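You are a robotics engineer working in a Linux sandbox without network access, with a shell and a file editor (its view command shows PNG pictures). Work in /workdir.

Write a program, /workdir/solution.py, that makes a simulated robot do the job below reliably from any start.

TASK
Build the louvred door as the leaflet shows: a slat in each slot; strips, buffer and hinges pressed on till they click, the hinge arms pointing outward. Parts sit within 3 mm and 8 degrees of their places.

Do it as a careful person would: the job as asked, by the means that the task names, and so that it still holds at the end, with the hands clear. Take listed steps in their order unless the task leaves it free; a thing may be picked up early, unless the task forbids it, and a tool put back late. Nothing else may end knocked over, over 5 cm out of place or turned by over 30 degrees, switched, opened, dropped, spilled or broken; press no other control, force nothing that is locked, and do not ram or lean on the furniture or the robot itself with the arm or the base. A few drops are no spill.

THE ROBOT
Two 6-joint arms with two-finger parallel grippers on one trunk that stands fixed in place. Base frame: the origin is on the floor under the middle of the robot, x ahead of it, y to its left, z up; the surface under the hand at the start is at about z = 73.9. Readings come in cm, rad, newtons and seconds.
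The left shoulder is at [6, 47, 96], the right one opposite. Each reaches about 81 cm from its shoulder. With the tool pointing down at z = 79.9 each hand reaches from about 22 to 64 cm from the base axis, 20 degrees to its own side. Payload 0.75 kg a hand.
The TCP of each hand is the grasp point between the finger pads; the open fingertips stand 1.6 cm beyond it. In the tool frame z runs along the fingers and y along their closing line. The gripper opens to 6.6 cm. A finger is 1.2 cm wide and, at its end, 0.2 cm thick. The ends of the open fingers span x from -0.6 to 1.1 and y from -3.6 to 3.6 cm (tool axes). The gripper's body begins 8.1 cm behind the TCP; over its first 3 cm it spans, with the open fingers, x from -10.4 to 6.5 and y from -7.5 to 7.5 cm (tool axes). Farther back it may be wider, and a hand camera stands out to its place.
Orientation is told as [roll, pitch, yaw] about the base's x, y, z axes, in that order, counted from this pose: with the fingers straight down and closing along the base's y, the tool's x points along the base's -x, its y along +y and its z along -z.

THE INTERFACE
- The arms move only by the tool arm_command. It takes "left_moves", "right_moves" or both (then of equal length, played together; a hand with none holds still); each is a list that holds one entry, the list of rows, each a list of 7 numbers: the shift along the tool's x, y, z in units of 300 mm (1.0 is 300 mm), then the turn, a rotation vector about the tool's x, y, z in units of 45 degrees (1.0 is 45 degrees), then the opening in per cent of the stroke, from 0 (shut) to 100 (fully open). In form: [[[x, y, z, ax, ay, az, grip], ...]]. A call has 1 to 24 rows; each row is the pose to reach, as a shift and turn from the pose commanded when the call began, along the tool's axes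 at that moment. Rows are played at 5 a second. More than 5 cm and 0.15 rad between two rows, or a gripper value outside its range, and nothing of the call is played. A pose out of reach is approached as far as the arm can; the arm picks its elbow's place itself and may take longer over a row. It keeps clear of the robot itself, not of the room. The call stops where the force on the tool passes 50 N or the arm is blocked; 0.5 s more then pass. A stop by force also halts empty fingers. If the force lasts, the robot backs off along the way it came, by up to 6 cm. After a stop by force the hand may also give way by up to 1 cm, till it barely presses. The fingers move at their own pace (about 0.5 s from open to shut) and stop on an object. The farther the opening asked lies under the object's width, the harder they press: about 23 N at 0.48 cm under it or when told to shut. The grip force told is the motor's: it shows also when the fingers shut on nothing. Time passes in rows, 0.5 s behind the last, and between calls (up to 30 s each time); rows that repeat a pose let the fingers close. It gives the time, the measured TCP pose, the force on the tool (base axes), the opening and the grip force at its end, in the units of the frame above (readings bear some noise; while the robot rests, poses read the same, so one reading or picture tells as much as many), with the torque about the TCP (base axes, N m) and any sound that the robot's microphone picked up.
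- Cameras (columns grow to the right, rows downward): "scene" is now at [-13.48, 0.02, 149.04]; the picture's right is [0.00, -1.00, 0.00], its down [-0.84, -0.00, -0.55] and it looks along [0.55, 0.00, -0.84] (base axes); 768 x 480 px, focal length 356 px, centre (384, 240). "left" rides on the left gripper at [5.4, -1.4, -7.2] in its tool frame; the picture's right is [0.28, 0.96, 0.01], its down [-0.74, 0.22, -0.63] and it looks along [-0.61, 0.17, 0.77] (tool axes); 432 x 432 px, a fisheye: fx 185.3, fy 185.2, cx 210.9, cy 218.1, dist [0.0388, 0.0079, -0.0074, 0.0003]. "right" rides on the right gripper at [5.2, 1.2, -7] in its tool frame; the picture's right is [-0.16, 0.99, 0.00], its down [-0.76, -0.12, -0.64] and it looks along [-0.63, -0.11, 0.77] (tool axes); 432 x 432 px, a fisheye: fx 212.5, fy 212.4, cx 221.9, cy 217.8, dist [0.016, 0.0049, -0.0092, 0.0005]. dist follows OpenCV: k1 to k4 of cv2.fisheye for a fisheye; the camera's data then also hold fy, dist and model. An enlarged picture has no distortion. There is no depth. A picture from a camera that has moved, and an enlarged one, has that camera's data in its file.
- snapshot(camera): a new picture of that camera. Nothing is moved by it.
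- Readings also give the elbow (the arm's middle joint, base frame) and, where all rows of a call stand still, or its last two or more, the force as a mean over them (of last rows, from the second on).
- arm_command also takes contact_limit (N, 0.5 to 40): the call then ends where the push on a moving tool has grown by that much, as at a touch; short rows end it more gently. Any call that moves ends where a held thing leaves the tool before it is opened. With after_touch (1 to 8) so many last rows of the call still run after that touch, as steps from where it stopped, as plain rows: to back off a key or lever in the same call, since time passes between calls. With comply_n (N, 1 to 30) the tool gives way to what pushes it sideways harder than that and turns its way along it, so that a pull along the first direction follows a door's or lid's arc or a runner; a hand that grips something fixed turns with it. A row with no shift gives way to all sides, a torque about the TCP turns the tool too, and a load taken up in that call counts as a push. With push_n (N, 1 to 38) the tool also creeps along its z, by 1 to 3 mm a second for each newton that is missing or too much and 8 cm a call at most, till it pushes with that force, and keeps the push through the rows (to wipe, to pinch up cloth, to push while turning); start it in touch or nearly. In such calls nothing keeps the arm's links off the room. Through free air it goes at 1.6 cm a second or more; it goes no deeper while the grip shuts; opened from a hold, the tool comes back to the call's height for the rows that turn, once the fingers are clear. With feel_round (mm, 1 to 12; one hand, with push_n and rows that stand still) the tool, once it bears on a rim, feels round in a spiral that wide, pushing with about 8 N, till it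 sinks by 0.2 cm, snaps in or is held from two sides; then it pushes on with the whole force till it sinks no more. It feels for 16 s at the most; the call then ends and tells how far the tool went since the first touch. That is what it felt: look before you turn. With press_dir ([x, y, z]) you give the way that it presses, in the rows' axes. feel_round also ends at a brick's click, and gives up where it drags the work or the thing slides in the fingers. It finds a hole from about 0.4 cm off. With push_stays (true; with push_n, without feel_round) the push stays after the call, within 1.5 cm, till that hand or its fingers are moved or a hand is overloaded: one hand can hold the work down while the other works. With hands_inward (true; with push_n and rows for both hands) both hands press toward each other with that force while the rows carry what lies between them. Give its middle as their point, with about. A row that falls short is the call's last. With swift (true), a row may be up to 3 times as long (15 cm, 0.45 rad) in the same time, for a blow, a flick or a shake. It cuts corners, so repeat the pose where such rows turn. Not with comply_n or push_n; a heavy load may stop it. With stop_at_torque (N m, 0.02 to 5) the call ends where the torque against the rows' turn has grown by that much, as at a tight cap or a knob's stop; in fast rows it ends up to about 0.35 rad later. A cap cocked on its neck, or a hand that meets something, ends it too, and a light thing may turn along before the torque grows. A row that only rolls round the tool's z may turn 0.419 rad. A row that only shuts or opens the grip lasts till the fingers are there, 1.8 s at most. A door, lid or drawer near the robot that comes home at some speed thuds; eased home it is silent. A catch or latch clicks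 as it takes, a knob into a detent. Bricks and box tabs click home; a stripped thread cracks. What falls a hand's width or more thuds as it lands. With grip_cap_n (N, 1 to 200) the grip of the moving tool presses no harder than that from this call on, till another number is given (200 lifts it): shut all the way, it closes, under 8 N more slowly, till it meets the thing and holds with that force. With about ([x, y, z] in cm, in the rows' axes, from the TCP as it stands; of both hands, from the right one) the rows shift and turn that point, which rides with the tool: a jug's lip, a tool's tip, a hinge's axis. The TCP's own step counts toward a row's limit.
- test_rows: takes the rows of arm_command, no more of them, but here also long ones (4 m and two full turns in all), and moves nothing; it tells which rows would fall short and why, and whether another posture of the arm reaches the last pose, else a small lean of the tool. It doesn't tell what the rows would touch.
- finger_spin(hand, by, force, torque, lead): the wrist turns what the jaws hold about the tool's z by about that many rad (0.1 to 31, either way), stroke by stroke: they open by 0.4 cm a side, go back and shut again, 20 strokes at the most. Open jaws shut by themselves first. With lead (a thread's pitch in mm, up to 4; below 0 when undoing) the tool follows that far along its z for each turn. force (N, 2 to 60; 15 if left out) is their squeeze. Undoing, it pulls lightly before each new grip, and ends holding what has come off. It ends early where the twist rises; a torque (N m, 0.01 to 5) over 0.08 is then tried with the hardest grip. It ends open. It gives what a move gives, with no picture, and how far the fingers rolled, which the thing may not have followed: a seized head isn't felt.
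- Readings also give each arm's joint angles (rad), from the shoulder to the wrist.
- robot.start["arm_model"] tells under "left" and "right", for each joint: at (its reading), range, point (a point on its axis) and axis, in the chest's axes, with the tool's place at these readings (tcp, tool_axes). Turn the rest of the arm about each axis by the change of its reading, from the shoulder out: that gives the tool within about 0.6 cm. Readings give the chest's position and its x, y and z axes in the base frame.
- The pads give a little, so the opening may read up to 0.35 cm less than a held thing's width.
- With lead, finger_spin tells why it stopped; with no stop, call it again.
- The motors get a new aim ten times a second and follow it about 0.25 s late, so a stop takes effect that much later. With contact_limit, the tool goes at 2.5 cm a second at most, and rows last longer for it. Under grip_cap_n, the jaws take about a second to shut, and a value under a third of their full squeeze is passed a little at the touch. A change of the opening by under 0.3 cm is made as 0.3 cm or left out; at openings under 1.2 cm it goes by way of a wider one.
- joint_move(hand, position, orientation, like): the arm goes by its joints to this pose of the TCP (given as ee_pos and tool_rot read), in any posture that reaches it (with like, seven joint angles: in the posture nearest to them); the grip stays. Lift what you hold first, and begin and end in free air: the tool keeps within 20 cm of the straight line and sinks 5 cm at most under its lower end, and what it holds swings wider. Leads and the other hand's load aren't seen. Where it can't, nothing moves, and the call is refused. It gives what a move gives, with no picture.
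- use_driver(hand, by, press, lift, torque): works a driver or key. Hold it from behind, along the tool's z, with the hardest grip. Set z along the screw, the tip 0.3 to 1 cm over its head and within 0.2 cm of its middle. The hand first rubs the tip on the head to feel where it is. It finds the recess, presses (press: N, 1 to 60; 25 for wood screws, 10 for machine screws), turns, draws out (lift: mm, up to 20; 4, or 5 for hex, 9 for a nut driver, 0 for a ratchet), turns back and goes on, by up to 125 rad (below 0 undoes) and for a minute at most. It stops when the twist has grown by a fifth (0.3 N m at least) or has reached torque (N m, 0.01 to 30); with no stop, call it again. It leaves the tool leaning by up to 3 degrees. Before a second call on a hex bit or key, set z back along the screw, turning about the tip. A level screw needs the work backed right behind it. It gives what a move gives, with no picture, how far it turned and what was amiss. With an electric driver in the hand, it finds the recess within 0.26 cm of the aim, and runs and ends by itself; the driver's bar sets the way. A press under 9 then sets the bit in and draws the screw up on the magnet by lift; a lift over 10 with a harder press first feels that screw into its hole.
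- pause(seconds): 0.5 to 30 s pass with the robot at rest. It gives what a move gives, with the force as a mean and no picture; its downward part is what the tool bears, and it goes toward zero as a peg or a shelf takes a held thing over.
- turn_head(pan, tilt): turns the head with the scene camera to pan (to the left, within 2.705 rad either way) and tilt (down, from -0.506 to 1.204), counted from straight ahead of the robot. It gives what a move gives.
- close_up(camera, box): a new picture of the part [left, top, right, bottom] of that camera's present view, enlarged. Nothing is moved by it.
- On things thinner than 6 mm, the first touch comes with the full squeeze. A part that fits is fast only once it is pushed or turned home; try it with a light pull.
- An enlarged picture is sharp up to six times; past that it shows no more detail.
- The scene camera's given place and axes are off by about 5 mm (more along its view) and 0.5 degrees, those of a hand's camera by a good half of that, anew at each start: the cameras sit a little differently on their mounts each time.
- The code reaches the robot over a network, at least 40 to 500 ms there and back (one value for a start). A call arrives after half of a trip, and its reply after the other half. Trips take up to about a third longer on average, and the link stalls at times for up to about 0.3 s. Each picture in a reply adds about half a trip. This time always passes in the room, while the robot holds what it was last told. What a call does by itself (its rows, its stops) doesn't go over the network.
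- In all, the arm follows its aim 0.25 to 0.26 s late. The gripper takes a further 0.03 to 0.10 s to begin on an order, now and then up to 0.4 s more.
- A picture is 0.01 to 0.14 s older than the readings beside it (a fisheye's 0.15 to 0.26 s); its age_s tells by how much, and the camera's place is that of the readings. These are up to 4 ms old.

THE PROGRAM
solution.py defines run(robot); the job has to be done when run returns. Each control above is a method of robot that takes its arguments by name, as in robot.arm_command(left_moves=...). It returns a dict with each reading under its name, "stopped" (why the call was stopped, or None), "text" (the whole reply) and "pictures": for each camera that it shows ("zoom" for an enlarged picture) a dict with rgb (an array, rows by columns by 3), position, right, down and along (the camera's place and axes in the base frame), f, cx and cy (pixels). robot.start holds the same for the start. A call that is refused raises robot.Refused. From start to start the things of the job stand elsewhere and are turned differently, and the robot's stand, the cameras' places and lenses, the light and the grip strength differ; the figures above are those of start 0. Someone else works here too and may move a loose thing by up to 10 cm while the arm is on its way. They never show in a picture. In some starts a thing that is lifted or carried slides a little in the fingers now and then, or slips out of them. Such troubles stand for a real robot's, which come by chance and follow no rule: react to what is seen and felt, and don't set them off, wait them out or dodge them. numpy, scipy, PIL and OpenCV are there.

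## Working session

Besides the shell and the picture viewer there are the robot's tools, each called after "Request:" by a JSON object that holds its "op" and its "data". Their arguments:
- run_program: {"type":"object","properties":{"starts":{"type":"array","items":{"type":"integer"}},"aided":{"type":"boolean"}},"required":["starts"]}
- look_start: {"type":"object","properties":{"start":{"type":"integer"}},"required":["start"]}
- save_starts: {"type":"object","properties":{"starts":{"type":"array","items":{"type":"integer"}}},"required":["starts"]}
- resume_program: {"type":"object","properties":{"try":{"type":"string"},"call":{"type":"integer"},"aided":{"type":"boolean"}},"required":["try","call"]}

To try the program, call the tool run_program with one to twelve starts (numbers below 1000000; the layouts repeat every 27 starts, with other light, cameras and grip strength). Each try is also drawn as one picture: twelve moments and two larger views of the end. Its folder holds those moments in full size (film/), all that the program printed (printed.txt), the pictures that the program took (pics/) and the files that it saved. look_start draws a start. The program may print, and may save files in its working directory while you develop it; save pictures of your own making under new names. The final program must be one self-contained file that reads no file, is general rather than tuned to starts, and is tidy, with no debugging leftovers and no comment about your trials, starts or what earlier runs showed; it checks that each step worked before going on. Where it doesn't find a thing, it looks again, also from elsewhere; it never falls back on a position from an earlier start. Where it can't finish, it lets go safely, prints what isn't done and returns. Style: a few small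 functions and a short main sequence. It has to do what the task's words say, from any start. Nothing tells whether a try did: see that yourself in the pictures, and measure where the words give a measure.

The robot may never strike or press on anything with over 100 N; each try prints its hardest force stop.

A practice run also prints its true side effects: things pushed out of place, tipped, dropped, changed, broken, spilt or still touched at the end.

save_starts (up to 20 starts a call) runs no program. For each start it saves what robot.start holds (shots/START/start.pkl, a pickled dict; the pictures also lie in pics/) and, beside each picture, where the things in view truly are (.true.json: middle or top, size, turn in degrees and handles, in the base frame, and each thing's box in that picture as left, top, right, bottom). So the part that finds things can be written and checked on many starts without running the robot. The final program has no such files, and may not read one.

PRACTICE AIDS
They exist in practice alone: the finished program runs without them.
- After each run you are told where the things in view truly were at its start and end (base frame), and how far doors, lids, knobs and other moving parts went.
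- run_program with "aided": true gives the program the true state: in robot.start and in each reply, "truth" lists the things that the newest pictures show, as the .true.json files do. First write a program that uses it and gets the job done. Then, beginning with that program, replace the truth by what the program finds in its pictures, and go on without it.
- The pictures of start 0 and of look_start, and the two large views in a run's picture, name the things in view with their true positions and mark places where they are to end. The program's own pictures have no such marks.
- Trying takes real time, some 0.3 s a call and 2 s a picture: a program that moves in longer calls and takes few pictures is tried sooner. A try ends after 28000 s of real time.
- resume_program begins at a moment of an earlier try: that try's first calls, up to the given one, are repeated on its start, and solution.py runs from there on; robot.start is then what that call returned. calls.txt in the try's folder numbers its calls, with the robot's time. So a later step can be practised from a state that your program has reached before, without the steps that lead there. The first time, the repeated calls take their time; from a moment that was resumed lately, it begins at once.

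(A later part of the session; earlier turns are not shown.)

```bash
cd /workdir && cat src/e_cell.py src/f_plan.py
```

```text
# ---------------------------------------------------------------- what is where

TABLE_HEIGHT = 73.9
WORK_AREA = np.array([(17, -66), (78, 66)])
SCENE_CAMERA_ERROR = np.array([0.5, 0.5, 0.9, 0.009, 0.009, 0.009])
MOUNT_ERROR = np.array([0.4, 0.4, 0.2, 0.005, 0.005, 0.005])
FRAME_PLAY = np.array([0.2, 0.2, 0.05, 0.002, 0.002, 0.01])
TOOL_DOWN = turn(Y * np.pi)


class Thing:
    """A shape somewhere: its place is in the base frame, or in that of its holder (an arm or the door frame)."""

    def __init__(self, name, shape, place):
        self.name, self.shape, self.bulk, self.place = name, shape, shape.scaled(1, False), place
        self.kind = self.holder = self.grasp = self.width = None
        self.doubtful = self.fast = False

    @property
    def pose(self):
        return self.holder.pose @ self.place if self.holder else self.place

    @property
    def skin(self):
        return apply(self.pose, self.shape.skin)

    def nudged(self, step):
        """Its place after a step about its origin (base axes), or about the pinch point (tool axes) if held."""
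        pivot = PINCH if self.holder else self.place[:3, 3]
        return pose(pivot) @ step @ pose(-pivot) @ self.place


def scene_of(things):
    return [(thing.bulk, thing.pose) for thing in things]


class Cell:
    """The robot and all that it knows of the bench."""

    def __init__(self, robot):
        self.robot = Controls(robot)
        self.arms = [Arm(self.robot, "left"), Arm(self.robot, "right")]
        self.scale, self.table, self.camera_fix = 1.0, TABLE_HEIGHT, np.eye(4)
        self.overview, self.frame, self.kinds, self.parts, self.fixtures = None, None, {}, [], []
        self.leads = []
        trunk = Shape(1).box((-40, 18), (-65, 65), (79, 84.5))
        for arm in self.arms:
            trunk.box((-12, 15), arm.shoulder[1] + np.array([-9, 9]), (84, 99))
        self.trunk = Thing("trunk", trunk, pose())

    def other(self, arm):
        return self.arms[arm is self.arms[0]]

    def things(self):
        return [self.trunk] + [self.frame] * bool(self.frame) + self.parts + self.fixtures

    def held_by(self, *holders):
        return [part for part in self.parts if part.holder in holders]

    def bodies(self, *arms):
        """The grippers, then the links."""
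        return ([(gripper_shape(round(arm.width, 1)), arm.hand) for arm in arms]
                + [(LINK, T) for arm in arms for T in arm.links(arm.q)[1:3]])

    def hand_view(self, arm):
        view = arm.view()
        view.bodies = self.bodies(*self.arms)
        return view

    def close_up(self, left, top, width):
        box = [round(v) for v in (left, top, left + width, top + width / 1.6)]
        return self.robot.call("close_up", camera="scene", box=box)["pictures"]["zoom"]

    def scene_view(self, picture):
        view = View(picture)
        view.eye, view.bodies = self.camera_fix @ view.told, self.bodies(*self.arms)
        view.bench = (self.overview or view).bench
        return view

    def zoom(self, points):
        """An enlarged scene picture that holds these points."""
        uv = self.overview.pixels(points)
        half = np.array([1.6, 1]) * np.clip((np.ptp(uv, axis=0) / [1.6, 1]).max() / 2 + 4, 40, 240)
        middle = np.clip((uv.min(0) + uv.max(0)) / 2, half, self.overview.size - half)
        return self.scene_view(self.close_up(*middle - half, 2 * half[0]))

    def panorama(self):
        """The whole work area, put together from enlarged scene pictures."""
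        uv = self.overview.pixels(rectangle(*WORK_AREA.T, self.table))
        width = 8 * min(np.ceil(np.ptp(uv[:, 0]) / 24), self.overview.size[0] // 24)
        whole = np.array([3 * width, 2 * width / 1.6])
        left, top = np.round(np.clip((uv.min(0) + uv.max(0) - whole) / 2 - [0, 25], 0, self.overview.size - whole))
        tiles = [[self.close_up(left + i * width, top + j * width / 1.6, width) for i in range(3)] for j in range(2)]
        return self.scene_view({**tiles[0][0], "rgb": np.vstack([np.hstack([t["rgb"] for t in row]) for row in tiles])})

    def fit(self, loose, views, live=True):
        """A fit of the loose things, each with its sigma. Live views show the hands as they are now, and fit them too."""
        def scenes(x):
            steps = [untwist(v) for v in x.reshape(-1, 6)]
            hands = {arm: T @ step for (arm, T), step in zip(wrists.items(), steps[len(loose):])}
            world = [(thing.shape, hands.get(thing.holder, np.eye(4)) @ thing.nudged(step))
                     for thing, step in zip(loose, steps)]
            world += [(gripper_shape(round(arm.width, 1)), T) for arm, T in hands.items()] + still
            backs = [inv(hands[view.arm] @ view.arm.mount if view.arm in hands else view.eye) for view in views]
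            return [[(shape, back @ T) for shape, T in world + view.bodies[len(hands):]] for view, back in zip(views, backs)]

        wrists = {arm: arm.fk(arm.q) for arm in self.arms if live}
        still = scene_of(thing for thing in self.things() if thing not in loose)
        return Fit(views, scenes, np.concatenate([*loose.values()] + [HAND_PLAY] * len(wrists)))

    def accept(self, loose, fit):
        steps = [untwist(v) for v in fit.x.reshape(-1, 6)]
        for thing, step in zip(loose, steps):
            thing.place = thing.nudged(step)
        for arm, step in zip(self.arms, steps[len(loose):]):
            arm.trim = step

    def room(self, arm, shape, poses, but=()):
        """The room that a shape moved by this arm has at each of these poses."""
        others = scene_of(thing for thing in self.things() if thing.holder is not arm and thing not in but)
        points = apply(poses, shape.skin)
        least = points[..., 2].min(1) - self.table
        for other, T in others + self.bodies(self.other(arm)):
            corners = apply(T, other.skin)
            near = np.maximum(points.min(1) - corners.max(0), corners.min(0) - points.max(1)).max(1) < least.clip(0, 8)
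            if near.any():
                least[near] = np.minimum(least[near], gap(other, shape, inv(T) @ poses[near]))
        return least

    def hand_room(self, arm, hands, but=()):
        """The same for the gripper as it is, with what it holds."""
        moved = [(gripper_shape(round(arm.width, 1)), pose())]
        moved += [(part.bulk, part.place) for part in self.held_by(arm)]
        return np.min([self.room(arm, shape, hands @ T, but) for shape, T in moved], 0)


def travel(cell, arm, goal):
    """Takes the hand to a pose on a way through free air, by detours where it needs them."""
    def raised(q, by):
        return np.clip(q + np.array([0, -1, 0.3, 0, 0.5, 0]) * by, *(JOINT_RANGE + arm.offset + [[0.03], [-0.03]]))

    def lack(path):
        legs = [np.linspace(a, b, int(np.abs(b - a).max() / 0.07) + 2) for a, b in zip([start] + path, path)]
        hands = np.array([arm.fk(q) for q in np.concatenate(legs)])
        room = cell.hand_room(arm, hands)
        wanted = [room[i] - 0.3 + 0.2 * size(hands[:, :3, 3] - hands[i, :3, 3]) for i in (0, -1)]
        return max(0, np.max(np.min(wanted, 0).clip(None, 4) - room))

    start, end = arm.q, arm.ik(goal)
    ways = [[end]] + [[raised(start, a), raised(end, b), end] for a, b in ((0, 0.15), (0.15, 0), (0.15, 0.15), (0.3, 0.3))]
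    for _ in range(30):
        middle = raised((start + end) / 2 + RANDOM.normal(0, 0.3, 6), 0.3)
        ways.append([raised(start, RANDOM.uniform(0, 0.2)), middle, raised(end, RANDOM.uniform(0, 0.2)), end])
    tried = []
    for path in ways:
        tried.append(lack(path))
        if tried[-1] == 0:
            break
    if min(tried) > 1.5:
        raise Failed(f"the {arm.name} arm has no free way")
    arm.play(ways[np.argmin(tried)])


def park(cell, *arms):
    for arm in arms:
        goal = shift(24, 54 * arm.side, 110) @ TOOL_DOWN
        if size(arm.ik(goal) - arm.q) > 0.2:
            travel(cell, arm, goal)


def vantages(cell, arm, point, distance):
    """Hand poses in free air from which the hand's camera sees a point."""
    hands = []
    for _ in range(300):
        R = turn([*RANDOM.normal(0, 0.35, 2), 0]) @ turn(Z * RANDOM.uniform(-np.pi, np.pi)) @ TOOL_DOWN
        ray = unit(np.array([RANDOM.uniform(-0.45, 0), RANDOM.uniform(-0.3, 0.3), 1]))
        hands.append(pose(point) @ R @ pose(-arm.mount[:3, 3] - ray * distance * RANDOM.uniform(1, 1.5)))
    hands = np.array(hands)
    hands = hands[arm.margin(hands) > 0.12]
    return hands[cell.hand_room(arm, hands) > 5]


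def find_mount(arm, view):
    """Finds how the hand's camera sits, from the outline of the open fingers."""
    def fit_from(first):
        return Fit([view], lambda x: [[(gripper_shape(STROKE, False), inv(first @ untwist(x)))]], MOUNT_ERROR).search().refine()

    firsts = [arm.mount @ shift(z=z) for z in np.linspace(-1.6, 1.6, 9)]
    fit, first = max(((fit_from(first), first) for first in firsts), key=lambda pair: pair[0].match(0))
    log("mount", fit.match(0), twist(inv(arm.mount) @ first @ untwist(fit.x)))
    if fit.match(0) > 0.75:
        arm.mount = first @ untwist(fit.x)
    return fit.match(0) > 0.75


def calibrate(cell):
    """Finds the joints' offsets, the scene camera's true place and the kit's size from views of the frame."""
    def frame_at(x):
        return pose(x[18:21]) @ first @ turn(Z * x[21]) @ scaling(cell.scale + x[22])

    def camera_fix(x):
        return cell.overview.told @ untwist(x[12:18]) @ inv(cell.overview.told)

    def learn(view, arm):
        def scenes(step):
            x = mean + step[:23]
            if not arm:
                return [[(FRAME, inv(camera_fix(x) @ view.told) @ frame_at(x))]]
            hand = arm.fk(arm.read + x[6 * cell.arms.index(arm):][:6]) @ untwist(step[23:])
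            return [[(FRAME, inv(hand @ arm.mount) @ frame_at(x)), (gripper_shape(STROKE), inv(arm.mount))]]

        fit = Fit([view], scenes, block_diag(spread, np.diag(HAND_PLAY ** 2))).search().refine()
        log("learn", arm and arm.name, fit.match(0), len(fit.hits))
        return (mean + fit.x[:23], fit.spread[:23, :23]) if fit.match(0) > 0.55 else (mean, spread)

    first, mean = cell.frame.place, np.zeros(23)
    spread = np.diag(np.r_[JOINT_OFFSET, JOINT_OFFSET, SCENE_CAMERA_ERROR, 1.5, 1.2, 1.2, 0.015, 0.025] ** 2)
    mean, spread = learn(cell.zoom(cell.frame.skin), None)
    for arm in cell.arms:
        hands, visited, mounted = vantages(cell, arm, first[:3, 3] + 6 * arm.side * Y, 20), [], False
        for _ in range(min(6, len(hands))):
            apart = np.min([size(arm.ik(hands) - q) for q in visited] + [np.full(len(hands), 1.3)], 0)
            travel(cell, arm, hands[np.argmax(apart - 0.2 * size(arm.ik(hands) - arm.q))])
            visited.append(arm.q)
            mounted = mounted or find_mount(arm)
            mean, spread = learn(arm.view(), arm)
        park(cell, arm)
    cell.arms[0].offset, cell.arms[1].offset = mean[:6], mean[6:12]
    cell.camera_fix, place = camera_fix(mean), frame_at(mean)
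    cell.overview.eye = cell.camera_fix @ cell.overview.told
    cell.scale += mean[22]
    cell.frame = Thing("frame", FRAME.scaled(cell.scale), place @ scaling(1 / cell.scale))
    cell.table = place[2, 3] - FRAME_HEIGHT * cell.scale
    log("calibrated", mean, np.sqrt(np.diag(spread)), cell.scale, cell.table, twist(cell.frame.place))


# ---------------------------------------------------------------- grasps and their choice

HAND_OVER_COST = 3.0
SPARE = 1.4


class Kind:
    """A kind of part. Its grasps are tool poses in the part's frame, by [symmetry, grasp]."""

    def __init__(self, name, count, shape, scale, symmetries, holds):
        self.name, self.count, self.shape, self.symmetries = name, count, shape.scaled(scale), np.array(symmetries)
        found = []
        for (point, R, width, cost), flip in itertools.product(holds, (90, -90)[:1 + (len(symmetries) == 1)]):
            grasp = pose(np.multiply(point, scale)) @ R @ turn(Z * flip * DEG) @ TOOL_DOWN @ pose(-PINCH)
            if gap(self.shape, gripper_shape(round(width * scale + 1, 1)), grasp) > 0.3:
                found.append((grasp, round(width * scale, 1), cost))
        grasps, self.widths, self.costs = map(np.array, zip(*found))
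        self.grasps = self.symmetries[:, None] @ grasps

    def for_grasps(self, function):
        """function(grasps, their width) for all grasps."""
        values = np.zeros(self.grasps.shape[:2])
        for width in np.unique(self.widths):
            values[:, self.widths == width] = function(self.grasps[:, self.widths == width], width)
        return values

    def swap_costs(self, held, held_width):
        """What it costs to take the part by each grasp from a hand that holds it so."""
        giver = gripper_shape(round(held_width + 0.8, 1))
        room = self.for_grasps(lambda grasps, width: gap(giver, gripper_shape(width + 0.8), inv(held) @ grasps))
        return np.where(room > 0.3, HAND_OVER_COST + 1 / room.clip(0.3), np.inf)

    def swaps(self):
        return np.array([self.swap_costs(*held).min(0) for held in zip(self.grasps[0], self.widths)])


def kinds_of_kit(scale):
    def holds(across, width, points, pitches, cost=0.0):
        """Pinches across one of the part's axes, pitched about it; off the middle or leaning, they cost more."""
        R = {"x": pose(), "y": turn(Z * np.pi / 2), "z": turn(-Y * np.pi / 2)}[across]
        return [(p, R @ turn(X * a * DEG), width, cost + p[1] ** 2 / 20 + 0.8 * np.sin(a * DEG) ** 2)
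                for p in points for a in pitches]

    leans, all_round = (-52, -45, -30, -15, 0, 15, 30, 45, 52), range(-165, 181, 15)
    halves = [turn(axis * np.pi) for axis in (0 * Z, Z, X, Y)]
    slat = (holds("x", 0.6, [(0, y, 0.8) for y in (-5, -2.5, 0, 2.5, 5)], leans)
            + holds("z", 3.2, [(0.2, y, 0) for y in (-2.5, 0, 2.5)], leans[2:-2], 1.0))
    strip = [hold for lean in leans + (180,) for hold in holds(
        "x", 1.45, [(0, y, 1.05 + 0.15 * abs(np.sin(lean * DEG))) for y in (-11, -8, -5, -2.5, 0, 2.5, 5, 8, 11)], [lean])]
    hinge = (holds("x", 1.56, [(0, y, 2.2) for y in (0, 1.3, 2.6, 3.9)], all_round)
             + holds("x", 2.56, [(0, 0, -0.7)], (-150, 150, 180), 0.5)
             + holds("y", 2.56, [(0, 0, -0.6)], (-150, 150, 180), 0.5)
             + holds("y", 5.4, [(0, 1.95, 2.2)], leans, 1.5))
    buffer = (holds("x", 1.6, [(0, 0, 0.75)], all_round) + holds("x", 1.0, [(0, 0, -0.8)], all_round, 0.5)
              + holds("z", 2.9, [(0.1, 0, 0.35)], (0,), 1.5))
    return {"slat": Kind("slat", 8, SLAT, scale, halves, slat),
            "strip": Kind("strip", 2, STRIP, scale, halves[:2], strip),
            "hinge": Kind("hinge", 2, HINGE, scale, halves[:1], hinge),
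            "buffer": Kind("buffer", 1, BUFFER, scale, [turn(Z * a * DEG) for a in all_round], buffer)}


def seats(scale):
    """The places of the parts in the frame, in the leaflet's order."""
    def at(x, y, z=0):
        return pose(np.array([x, y, z]) * scale)

    return ([("slat", at(10.5 - SLOT_PITCH * k, 0, -1.5) @ turn(Y * SLOT_LEAN)) for k in range(8)]
            + [("strip", at(0, y) @ turn(Z * np.pi / 2)) for y in (-7.8, 7.8)]
            + [("hinge", at(x, 10.3)) for x in (-10.5, 10.5)] + [("buffer", at(0, -10.3))])


def backed(T, way):
    """Poses moved by a vector, or each by its own."""
    T = T.copy()
    T[..., :3, 3] += way
    return T


def reach_costs(cell, arm, hands, way, width, but):
    """What it costs to bring the hand to each pose from the side that way points to."""
    margin = np.minimum(arm.margin(hands), arm.margin(backed(hands, 4 * way)))
    room = np.zeros(margin.shape)
    if np.any(margin > 0.03):
        room[margin > 0.03] = cell.room(arm, gripper_shape(round(width, 1)), hands[margin > 0.03], but)
    return np.where(room > 0.05, 0.15 / margin.clip(0.03) + 0.3 / room.clip(0.05), np.inf)


def seat_costs(cell, arm, part, seat, grasps, width):
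    goal = cell.frame.pose @ seat @ shift(z=1.0 if part.kind.name == "slat" else 0.15)
    return reach_costs(cell, arm, goal @ grasps, goal[:3, 2], width + 0.3, [part])


def pick_costs(cell, arm, part, skew):
    def costs(grasps, width):
        hands = part.pose @ grasps @ skew
        return reach_costs(cell, arm, hands, Z, min(width + SPARE, STROKE), [part]) + 6 * hands[..., 2, 1] ** 2

    return part.kind.for_grasps(costs)


def choose_pick(cell, part, to_go):
    """The arm, the grasp, its width, and a skew of the hand against it, for a part that is hard to get at."""
    best = (np.inf,)
    for attempt in range(60):
        angles = RANDOM.uniform(-1, 1, 3) * [0.4, 0.15, 0.4] * min(1, attempt / 15)
        skew = pose(PINCH) @ turn(angles) @ pose(-PINCH)
        costs = np.array([pick_costs(cell, arm, part, skew) + to_go[arm] for arm in cell.arms]) + 12 * size(angles[::2])
        if costs.min() < best[0]:
            best = (costs.min(), *cheapest(costs), skew)
        if best[0] < min(costs.min() for costs in to_go.values()) + 12 + attempt / 4:
            break
    if not np.isfinite(best[0]):
        raise Failed(f"no hand can get at the {part.kind.name}")
    _, side, symmetry, index, skew = best
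    log("pick", cell.arms[side].name, gname(part.kind, index), best[0], attempt, twist(skew)[3:])
    return cell.arms[side], part.kind.grasps[symmetry, index], part.kind.widths[index], skew


def costs_to_go(cell, part, seat):
    """For each arm and grasp, what it costs from there to seat the part, hand-overs included."""
    kind = part.kind
    direct = {arm: kind.for_grasps(functools.partial(seat_costs, cell, arm, part, seat)).min(0) + 2 * kind.costs
              for arm in cell.arms}
    costs = direct
    for _ in range(3):
        costs = {arm: np.minimum(direct[arm], kind.costs + (kind.swaps + costs[cell.other(arm)]).min(1))
                 for arm in cell.arms}
    return costs


def cheapest(costs):
    """The index of the least cost."""
    if not np.isfinite(costs).any():
        raise Failed("no grasp reaches")
    return np.unravel_index(np.argmin(costs), np.shape(costs))
```

```bash
cd /workdir && cat src/g_find.py
```

```text
# ---------------------------------------------------------------- finding things

# A thing's paint, how long its straight edges show, how it may rest (its direction that points down, and its height
# over the bench), and the least likeness at which it counts as found.
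Look = collections.namedtuple("Look", "paint lengths rests least")
HINGE_DOWNS = [-Z, (0, 0.62, -0.78), (0.3, 0.57, -0.77), (-0.3, 0.57, -0.77), (0.86, 0, 0.5), (-0.86, 0, 0.5), Z, (0, -1, 0.2)]
LOOKS = {
    "frame": Look("white", (8, 40), [(-Z, 0)], 0.4),
    "holder": Look("wood", (5, 31), [(-Z, 0), (X, 0)], 0.66),
    "racked slat": Look("lit blue", (4, 18), [(-Z, 0.8)], 0.62),
    "slat": Look("blue", (4, 20), [(X, 0)], 0.5),
    "strip": Look("white", (6, 36), [(-Z, 0), (X, 0), (Z, 0)], 0.58),
    "hinge": Look("steel", (1.2, 7), [(down, 0) for down in HINGE_DOWNS] + [(-Z, 0.55)], 0.5),
    "buffer": Look("grey", (0.5, 3.2), [(X, 0)], 0.33),
}
FOUND_PLAY = np.array([0.4, 0.4, 0.1, 0.03, 0.03, 0.06])
CLOSE_PLAY = np.array([0.4, 0.4, 0.3, 0.09, 0.09, 0.06])


def surface(samples, depth=0.0):
    """The places of edge samples on the rounded surface, or that deep under it."""
    return samples[:, :3] + (samples[:, 12:13] - depth) * unit(samples[:, 6:9] + samples[:, 9:12])


def spots(shape, paint):
    """Points just inside a shape, where its paint shows."""
    rims = shape.samples[size(shape.samples[:, 6:9] - shape.samples[:, 9:12]) > 0.1]
    if paint == "lit blue":
        rims = rims[rims[:, 2] > rims[:, 2].max() - 0.05]
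    return surface(rims[np.linspace(0, len(rims) - 1, 24).astype(int)], 0.25)


def guesses(view, shape, down, level, segments):
    """Poses of a shape resting at a level, such that one of its long edges runs along one of the segments."""
    R = Rotation.align_vectors(-Z, down)[0].as_matrix()
    P, along = surface(shape.samples) @ R.T, shape.samples[:, 3:6] @ R.T
    _, line, count = np.unique(np.c_[np.cross(P, along), along].round(2), axis=0, return_inverse=True, return_counts=True)
    usable = np.flatnonzero((count[line] > 0.6 * count.max()) & (np.abs(along[:, 2]) < 0.8))
    i, j = (index.ravel() for index in np.meshgrid(np.arange(len(segments)), usable[::len(usable) // 250 + 1]))
    points = view.ground(segments.mean(1)[i], level + P[j, 2] - np.min(shape.skin @ R[2]))
    plane = np.cross(*view.rays(segments).swapaxes(0, 1))[i]
    heading = np.arctan2(plane[:, 1], plane[:, 0]) - np.arctan2(along[j, 1], along[j, 0])
    swing = np.arccos(np.clip(-plane[:, 2] * along[j, 2] / size(plane[:, :2]) / size(along[j, :2]), -1, 1))
    j, points = np.r_[j, j], np.r_[points, points]
    poses = np.tile(np.eye(4), (len(j), 1, 1))
    poses[:, :3, :3] = Rotation.from_rotvec(np.outer(np.r_[heading + swing, heading - swing], Z)).as_matrix() @ R
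    poses[:, :3, 3] = points - np.einsum("nij,nj->ni", poses[:, :3, :3], surface(shape.samples)[j])
    sight = np.einsum("nij,ni->nj", poses[:, :3, :3], view.eye[:3, 3] - points)
    return poses[np.sum(sight * shape.samples[j, 6:9], 1) * np.sum(sight * shape.samples[j, 9:12], 1) < 0]


def painted(view, shape, paint, poses, unseen, trust=0.0):
    """How well the colours suit a shape at each of these poses; unseen(points) tells which points don't count."""
    T = inv(view.eye) @ poses
    points = apply(T, spots(shape, paint))
    seen = ~unseen(points.reshape(-1, 3)).reshape(points.shape[:2]) + 1e-6
    share = np.average(view.at(view.paints[paint], view.project(points)), 1, seen)
    share = trust + (share - trust) * (3 * seen.mean(1)).clip(0, 1)
    if not len(shape.dots):
        return share
    tone = np.average(view.at(view.tone, view.project(points)).mean(2), 1, seen)
    dots = apply(T, shape.dots)
    black = ((tone[:, None] - view.at(view.tone, view.project(dots)).mean(2)) / 0.2).clip(0, 1)
    black[unseen(dots.reshape(-1, 3)).reshape(black.shape)] = 0.7
    facing = (4 * -np.sum(T[:, :3, 2] * unit(T[:, :3, 3]), 1) + 4 * (paint == "grey")).clip(0, 1)
    return share * (0.9 + facing * (0.5 * black.mean(1) - 0.4))


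def edged(view, paint, uv, normals, rim, tolerance):
    """How well the picture bears out each edge sample; beyond an outline, the paint should end."""
    beyond = rim * view.at(view.paints[paint], uv + 4 * normals)
    return (1 - (0.2 if paint in ("steel", "wood") else 0.6) * beyond) / (1 + (view.edge_distance(uv, normals) / tolerance) ** 2)


def outlined(view, shape, paint, poses, covered):
    """How well the edges suit a shape at each of these poses; covered ones count a little against it."""
    samples = shape.samples[RANDOM.permutation(len(shape.samples))[:160]]
    T = inv(view.eye) @ poses
    f1, f2 = (inv(T)[:, :3, 3] @ n.T - np.sum(n * samples[:, :3], 1) for n in (samples[:, 6:9], samples[:, 9:12]))
    i, j = np.nonzero((f1 * f2 < 0) | ((f1 > 0) & (samples[:, 13] > 0)))
    uv, ahead, inside = (view.project(np.einsum("nij,nj->ni", T[i, :3, :3], P[j]) + T[i, :3, 3])
                         for P in (surface(samples), surface(samples) + 0.01 * samples[:, 3:6], surface(samples, 0.1)))
    normals = unit(ahead - uv)[:, ::-1] * [1, -1]
    normals[np.sum(normals * (inside - uv), 1) > 0] *= -1
    borne = edged(view, paint, uv, normals, f1[i, j] * f2[i, j] < 0, 2.5)
    seen = ~view.at(covered, uv) & view.shows(uv)
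    return np.bincount(i, borne * seen, len(T)) / (np.bincount(i, 0.4 + 0.6 * seen, len(T)) + 1)


def rating(view, shape, paint, poses, covered, most=6000):
    """Colours and edges together; only the poses with the best colours are rated."""
    colours = painted(view, shape, paint, poses, lambda P: view.at(covered, view.project(P)))
    good, scores = np.argsort(-colours)[:min(most, np.sum(colours > 0.3))], np.zeros(len(poses))
    scores[good] = colours[good] * outlined(view, shape, paint, poses[good], covered)
    return scores


def breed(kind, views, poses, vary):
    """The pose of a part that suits the views best, bred from these; vary(poses, k) gives changed ones."""
    masks, paint = [view.covered(view.bodies) for view in views], LOOKS[kind.name].paint
    for k in np.geomspace(1, 0.1, 8):
        scores = sum(rating(view, kind.shape, paint, poses, mask, 1500) for view, mask in zip(views, masks))
        best = poses[np.argsort(-scores)[:30]]
        poses = np.r_[best, vary(best.repeat(10, 0), k)]
    return best[0]


def likeness(cell, thing, views):
    """How well a thing suits the views where it is taken to be (0 to 1); what is hidden counts a little against it."""
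    paint, borne, expected = LOOKS[thing.name].paint, 0.0, 3.0
    for view in views:
        others = scene_of(other for other in cell.things() if other is not thing) + view.bodies
        unseen = functools.partial(hidden, scene=[(shape, inv(view.eye) @ T) for shape, T in others])
        T = inv(view.eye) @ thing.pose
        P, along, rim = view.edges(thing.shape, T)
        seen = ~unseen(apply(T, P))
        colours = painted(view, thing.shape, paint, thing.pose[None], lambda P: unseen(P) | ~view.shows(view.project(P)), 0.6)
        borne += colours[0] * edged(view, paint, *view.place(T, P[seen], along[seen]), rim[seen], 2.0).sum()
        expected += seen.sum() + 0.2 * np.sum(~seen) / len(views)
    return borne / expected


def proposals(cell, view, name, shape, rests, known, area):
    """Rated poses of a thing in an area of a view, away from the known things."""
    paint, (shortest, longest), _, _ = LOOKS[name]
    covered, ends = view.covered(scene_of(known)), view.ground(view.segments, cell.table + 1.5)
    middles, lengths = ends.mean(1)[:, :2], size(ends[:, 0] - ends[:, 1])
    keep = (lengths > shortest) & (lengths < longest) & np.all(middles.clip(*area) == middles, 1)
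    keep &= ~view.at(covered, view.segments.mean(1))
    keep &= ~hidden(apply(inv(view.eye), ends.mean(1)), [(body, inv(view.eye) @ T) for body, T in view.bodies])
    poses, scores = np.zeros((0, 4, 4)), np.zeros(0)
    for down, level in rests * bool(keep.any()):
        more = guesses(view, shape, down, cell.table + level, view.segments[keep])
        rated = rating(view, shape, paint, more, covered, min(6000, 48000 // len(rests)))
        poses, scores = np.r_[poses, more[rated > 0.1]], np.r_[scores, rated[rated > 0.1]]
    return poses, scores


def candidates(cell, view, name, shape, count, known, area=WORK_AREA):
    """The likeliest of them for a thing that rests on the bench, each unlike the others."""
    poses, scores = proposals(cell, view, name, shape, LOOKS[name].rests, known, area)
    points, best = apply(poses, shape.skin.mean(0)[None])[:, 0], []
    while len(best) < count and np.any(scores > 0.1):
        i = np.argmax(scores)
        best.append(Thing(name, shape, poses[i]))
        apart = size(points - points[i])
        axes = np.sum(poses[:, :3, :3] * poses[i, :3, :3], 1)
        alike = axes[:, 2] > 0.9 if name == "buffer" else (axes if name in ("hinge", "frame") else np.abs(axes)).min(1) > 0.97
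        scores = scores * np.where(apart < 2.5, np.where(alike & (apart < 0.15 * LOOKS[name].lengths[1]), 0, 0.9), 1)
    return best


def sift(cell, things, views, count, play):
    """Fits each of the things to the views and gives up to count that are borne out, the best first."""
    rated, found = [], []
    for thing in things:
        thing.place = thing.nudged(untwist(cell.fit({thing: play}, views, live=False).refine().x))
        rated.append((likeness(cell, thing, views), thing))
    for score, thing in sorted(rated, key=lambda pair: -pair[0]):
        uv = views[0].pixels(apply(thing.pose, spots(thing.shape, LOOKS[thing.name].paint)))
        if score > LOOKS[thing.name].least and views[0].at(views[0].covered(scene_of(found)), uv).mean() < 0.4:
            found.append(thing)
    log("find", things and things[0].name, count, [("*" if t in found else "") + "%d" % (100 * s) for s, t in sorted(rated, key=lambda p: -p[0])[:count + 3]], *[t.pose[:3, 3].round(1) for t in found[:3]])
    return found[:count]


def find(cell, view, name, shape, count):
    """Up to count more things of a kind that the panorama shows."""
    things = candidates(cell, view, name, shape, count + 10, cell.things())
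    return sift(cell, things, [view], count, FOUND_PLAY)


def tumbled(cell, kind, views, area):
    """Likely poses of a part that may lean on something or lie on top of it."""
    def free(poses):
        return poses[cell.room(cell.arms[0], kind.shape, poses) > -0.25]

    def vary(poses, k):
        return free(poses @ scatter(k * np.r_[0.6, 0.6, 0.6, 0.6 / levers], len(poses)))

    levers = np.array([size(np.cross(kind.shape.skin, axis)).max() for axis in (X, Y, Z)])
    for view in views:
        rests = [(down + RANDOM.normal(0, tilt, 3) * [1, min(1, 3 / levers[0]), 1], level)
                 for down, _ in LOOKS[kind.name].rests[:4] for tilt in (0, 0.3, 0.6, 1.5, 3)
                 for level in np.array([0, 1.7, FRAME_HEIGHT]) * cell.scale]
        poses, scores = proposals(cell, view, kind.name, kind.shape, rests, [cell.trunk], area)
        poses = free(poses[np.argsort(-scores)[:5000]])
        if len(poses):
            yield Thing(kind.name, kind.shape, breed(kind, views, poses, vary))


def backdrop(cell):
    """The leaflets and the wall, as blocks that begin where the bench is last seen."""
    view, blocks = cell.overview, []
    ways = np.array([turn(Z * a)[:3, 0] for a in np.arange(-48, 48.1, 0.5) * DEG])
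    grid = np.r_[view.eye[:2, 3], cell.table] + ways[:, None] * np.arange(125, 50, -0.5)[:, None]
    tones = view.at(view.tone, view.pixels(grid))
    white = np.median(view.at(view.tone, view.pixels(apply(cell.frame.pose, spots(cell.frame.shape, "white")))), 0)
    bench = size(hue(tones - view.bench)) < size(hue(tones - white))
    bench |= view.at(view.covered(scene_of(cell.things()), 1), view.pixels(grid))
    bench[:, -8:] = True
    labels = ndimage.label(ndimage.binary_opening(bench, np.ones((3, 3))))[0]
    feet = ndimage.median_filter(np.argmax(labels == labels[0, -1], 1), 11)
    rim = cv2.approxPolyDP(grid[np.arange(len(grid)), feet, :2].astype(np.float32), 1.5, False)[:, 0]
    rim = np.c_[rim, np.full(len(rim), cell.table)]
    for a, b in zip(rim, rim[1:]):
        away = np.cross(unit(b - a), Z)
        if away @ unit((a + b) / 2 - np.r_[view.eye[:2, 3], cell.table]) > 0.6:
            foot = np.array([a, b, b + 20 * away, a + 20 * away])
            blocks.append(Thing("backdrop", Shape(1).solid(foot, foot + 30 * Z + 7 * away), pose()))
    return blocks


def find_frame(cell, view):
    """Finds the door frame; the first time, its size too."""
    shapes = [cell.frame.shape] if cell.frame else [FRAME.scaled(k) for k in (0.92, 0.96, 1, 1.04, 1.08, 1.12)]
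    fits = []
    for shape in shapes:
        for guess in candidates(cell, view, "frame", shape, 4 if cell.frame else 2, [cell.trunk]):
            def place(x, T=guess.place):
                return pose(x[:3]) @ T @ turn(Z * x[3])

            fit = Fit([view], lambda x: [[(shape, inv(view.eye) @ place(x) @ scaling(1 + x[4]))]],
                      [0.6, 0.6, 0.01, 0.03, 0.001 if cell.frame else 0.02]).search().refine()
            fits.append((fit.match(0), place(fit.x), (1 + fit.x[4]) * shape.skin.max() / FRAME.skin.max()))
    match, place, scale = max(fits, key=lambda entry: entry[0], default=(0, None, None))
    log("frame", sorted(round(float(f[0]), 2) for f in fits), scale)
    if match < LOOKS["frame"].least:
        raise Failed("the door frame is not to be seen")
    if not cell.frame:
        cell.scale, cell.frame = scale, Thing("frame", FRAME.scaled(scale), place)
    cell.frame.place = place


def look_over(cell):
    """The panorama, with the arms out of the way."""
    park(cell, *cell.arms)
    cell.overview = cell.scene_view(cell.robot.snapshot("scene"))
    return cell.panorama()


def missing(cell, kind):
    return kind.count - sum(part.kind is kind for part in cell.parts)


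def enlist(cell, kind, parts, doubtful):
    for part in parts:
        part.kind, part.doubtful = kind, doubtful
    cell.parts += parts


def survey(cell):
    """Finds the loose things anew with the scene camera; their old places and the runners-up are kept as leads."""
    view, slat = look_over(cell), cell.kinds["slat"]
    find_frame(cell, view)
    cell.leads = cell.held_by(None) + cell.leads
    cell.parts, cell.fixtures = [part for part in cell.parts if part.holder], []
    racked = find(cell, view, "racked slat", slat.shape, missing(cell, slat))
    enlist(cell, slat, racked, False)
    cell.fixtures += [Thing("rack", RACK_BAY.scaled(cell.scale), part.place) for part in racked]
    cell.fixtures += backdrop(cell)
    for name, kind in cell.kinds.items():
        if count := missing(cell, kind):
            found = find(cell, view, name, kind.shape, count + 2)
            enlist(cell, kind, found[:count], True)
            cell.leads += found[count:]
    cell.fixtures += find(cell, view, "holder", HOLDER.scaled(cell.scale), 1)
    show_things(cell, view, "survey")


def look_about(cell, kind, point, reach, lead, anyhow):
    """Looks for a part about a point, with the scene camera and with a hand's camera from two sides."""
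    park(cell, *cell.arms)
    area = point[:2] + [[-reach], [reach]]
    views = [cell.zoom(rectangle(*area.T, point[2]))]
    arm, hands = max(((arm, vantages(cell, arm, point, 11 + reach / 2)) for arm in cell.arms), key=lambda pair: len(pair[1]))
    ways = unit(apply(hands, arm.mount[None, :3, 3])[:, 0] - point)
    for _ in range(min(2, len(hands))):
        apart = np.min([size(ways - unit(view.eye[:3, 3] - point)) for view in views], 0)
        travel(cell, arm, hands[np.argmax(apart.clip(0, 0.7) + 1.5 * ways[:, 2])])
        views.insert(0, cell.hand_view(arm))
    keep(cell, "about", views, kind.name, area)
    known, things = [thing for thing in cell.things() if thing.name != "holder"], [Thing(kind.name, kind.shape, lead)]
    for view in views:
        things += candidates(cell, view, kind.name, kind.shape, 10, known, area)
    found = sift(cell, things, views, 1, CLOSE_PLAY)
    if anyhow:
        found = sift(cell, found + list(tumbled(cell, kind, views, area)), views, 1, CLOSE_PLAY)
    enlist(cell, kind, found, False)
    show_things(cell, views, "about", found)
    return found[0] if found else None


def hunt(cell, kind, lead):
    """Looks for a part under the place where one was last seen or suspected."""
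    return look_about(cell, kind, np.r_[lead[:2, 3], cell.table + 1], 16, lead, True)


def known_part(cell, kind):
    """A part of this kind that is in a hand, or whose place is sure or proves right from near by."""
    def rank(part):
        return not part.holder, part.doubtful, size(part.pose[:3, 3] - cell.frame.pose[:3, 3])

    for part in sorted((part for part in cell.held_by(*cell.arms, None) if part.kind is kind), key=rank):
        if not part.doubtful:
            return part
        cell.parts.remove(part)
        if found := look_about(cell, kind, part.skin.mean(0), size(part.shape.skin).max() + 2, part.pose, False):
            return found
    return None


def next_part(cell, kind):
    """A part of this kind; if need be, the leads are followed and then the whole bench is searched."""
    part = known_part(cell, kind)
    if not part:
        survey(cell)
        part = known_part(cell, kind)
    places = [lead.pose for lead in cell.leads if lead.shape is kind.shape]
    places += [shift(x, y) for y in (-24, -48, 0, 24, 48) for x in (42, 62, 22)]
    while places and not part:
        part = hunt(cell, kind, places[0])
        places = [place for place in places if size(place[:2, 3] - places[0][:2, 3]) > 7]
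    if not part:
        raise Lost(f"a {kind.name} is nowhere to be seen")
    return part
```

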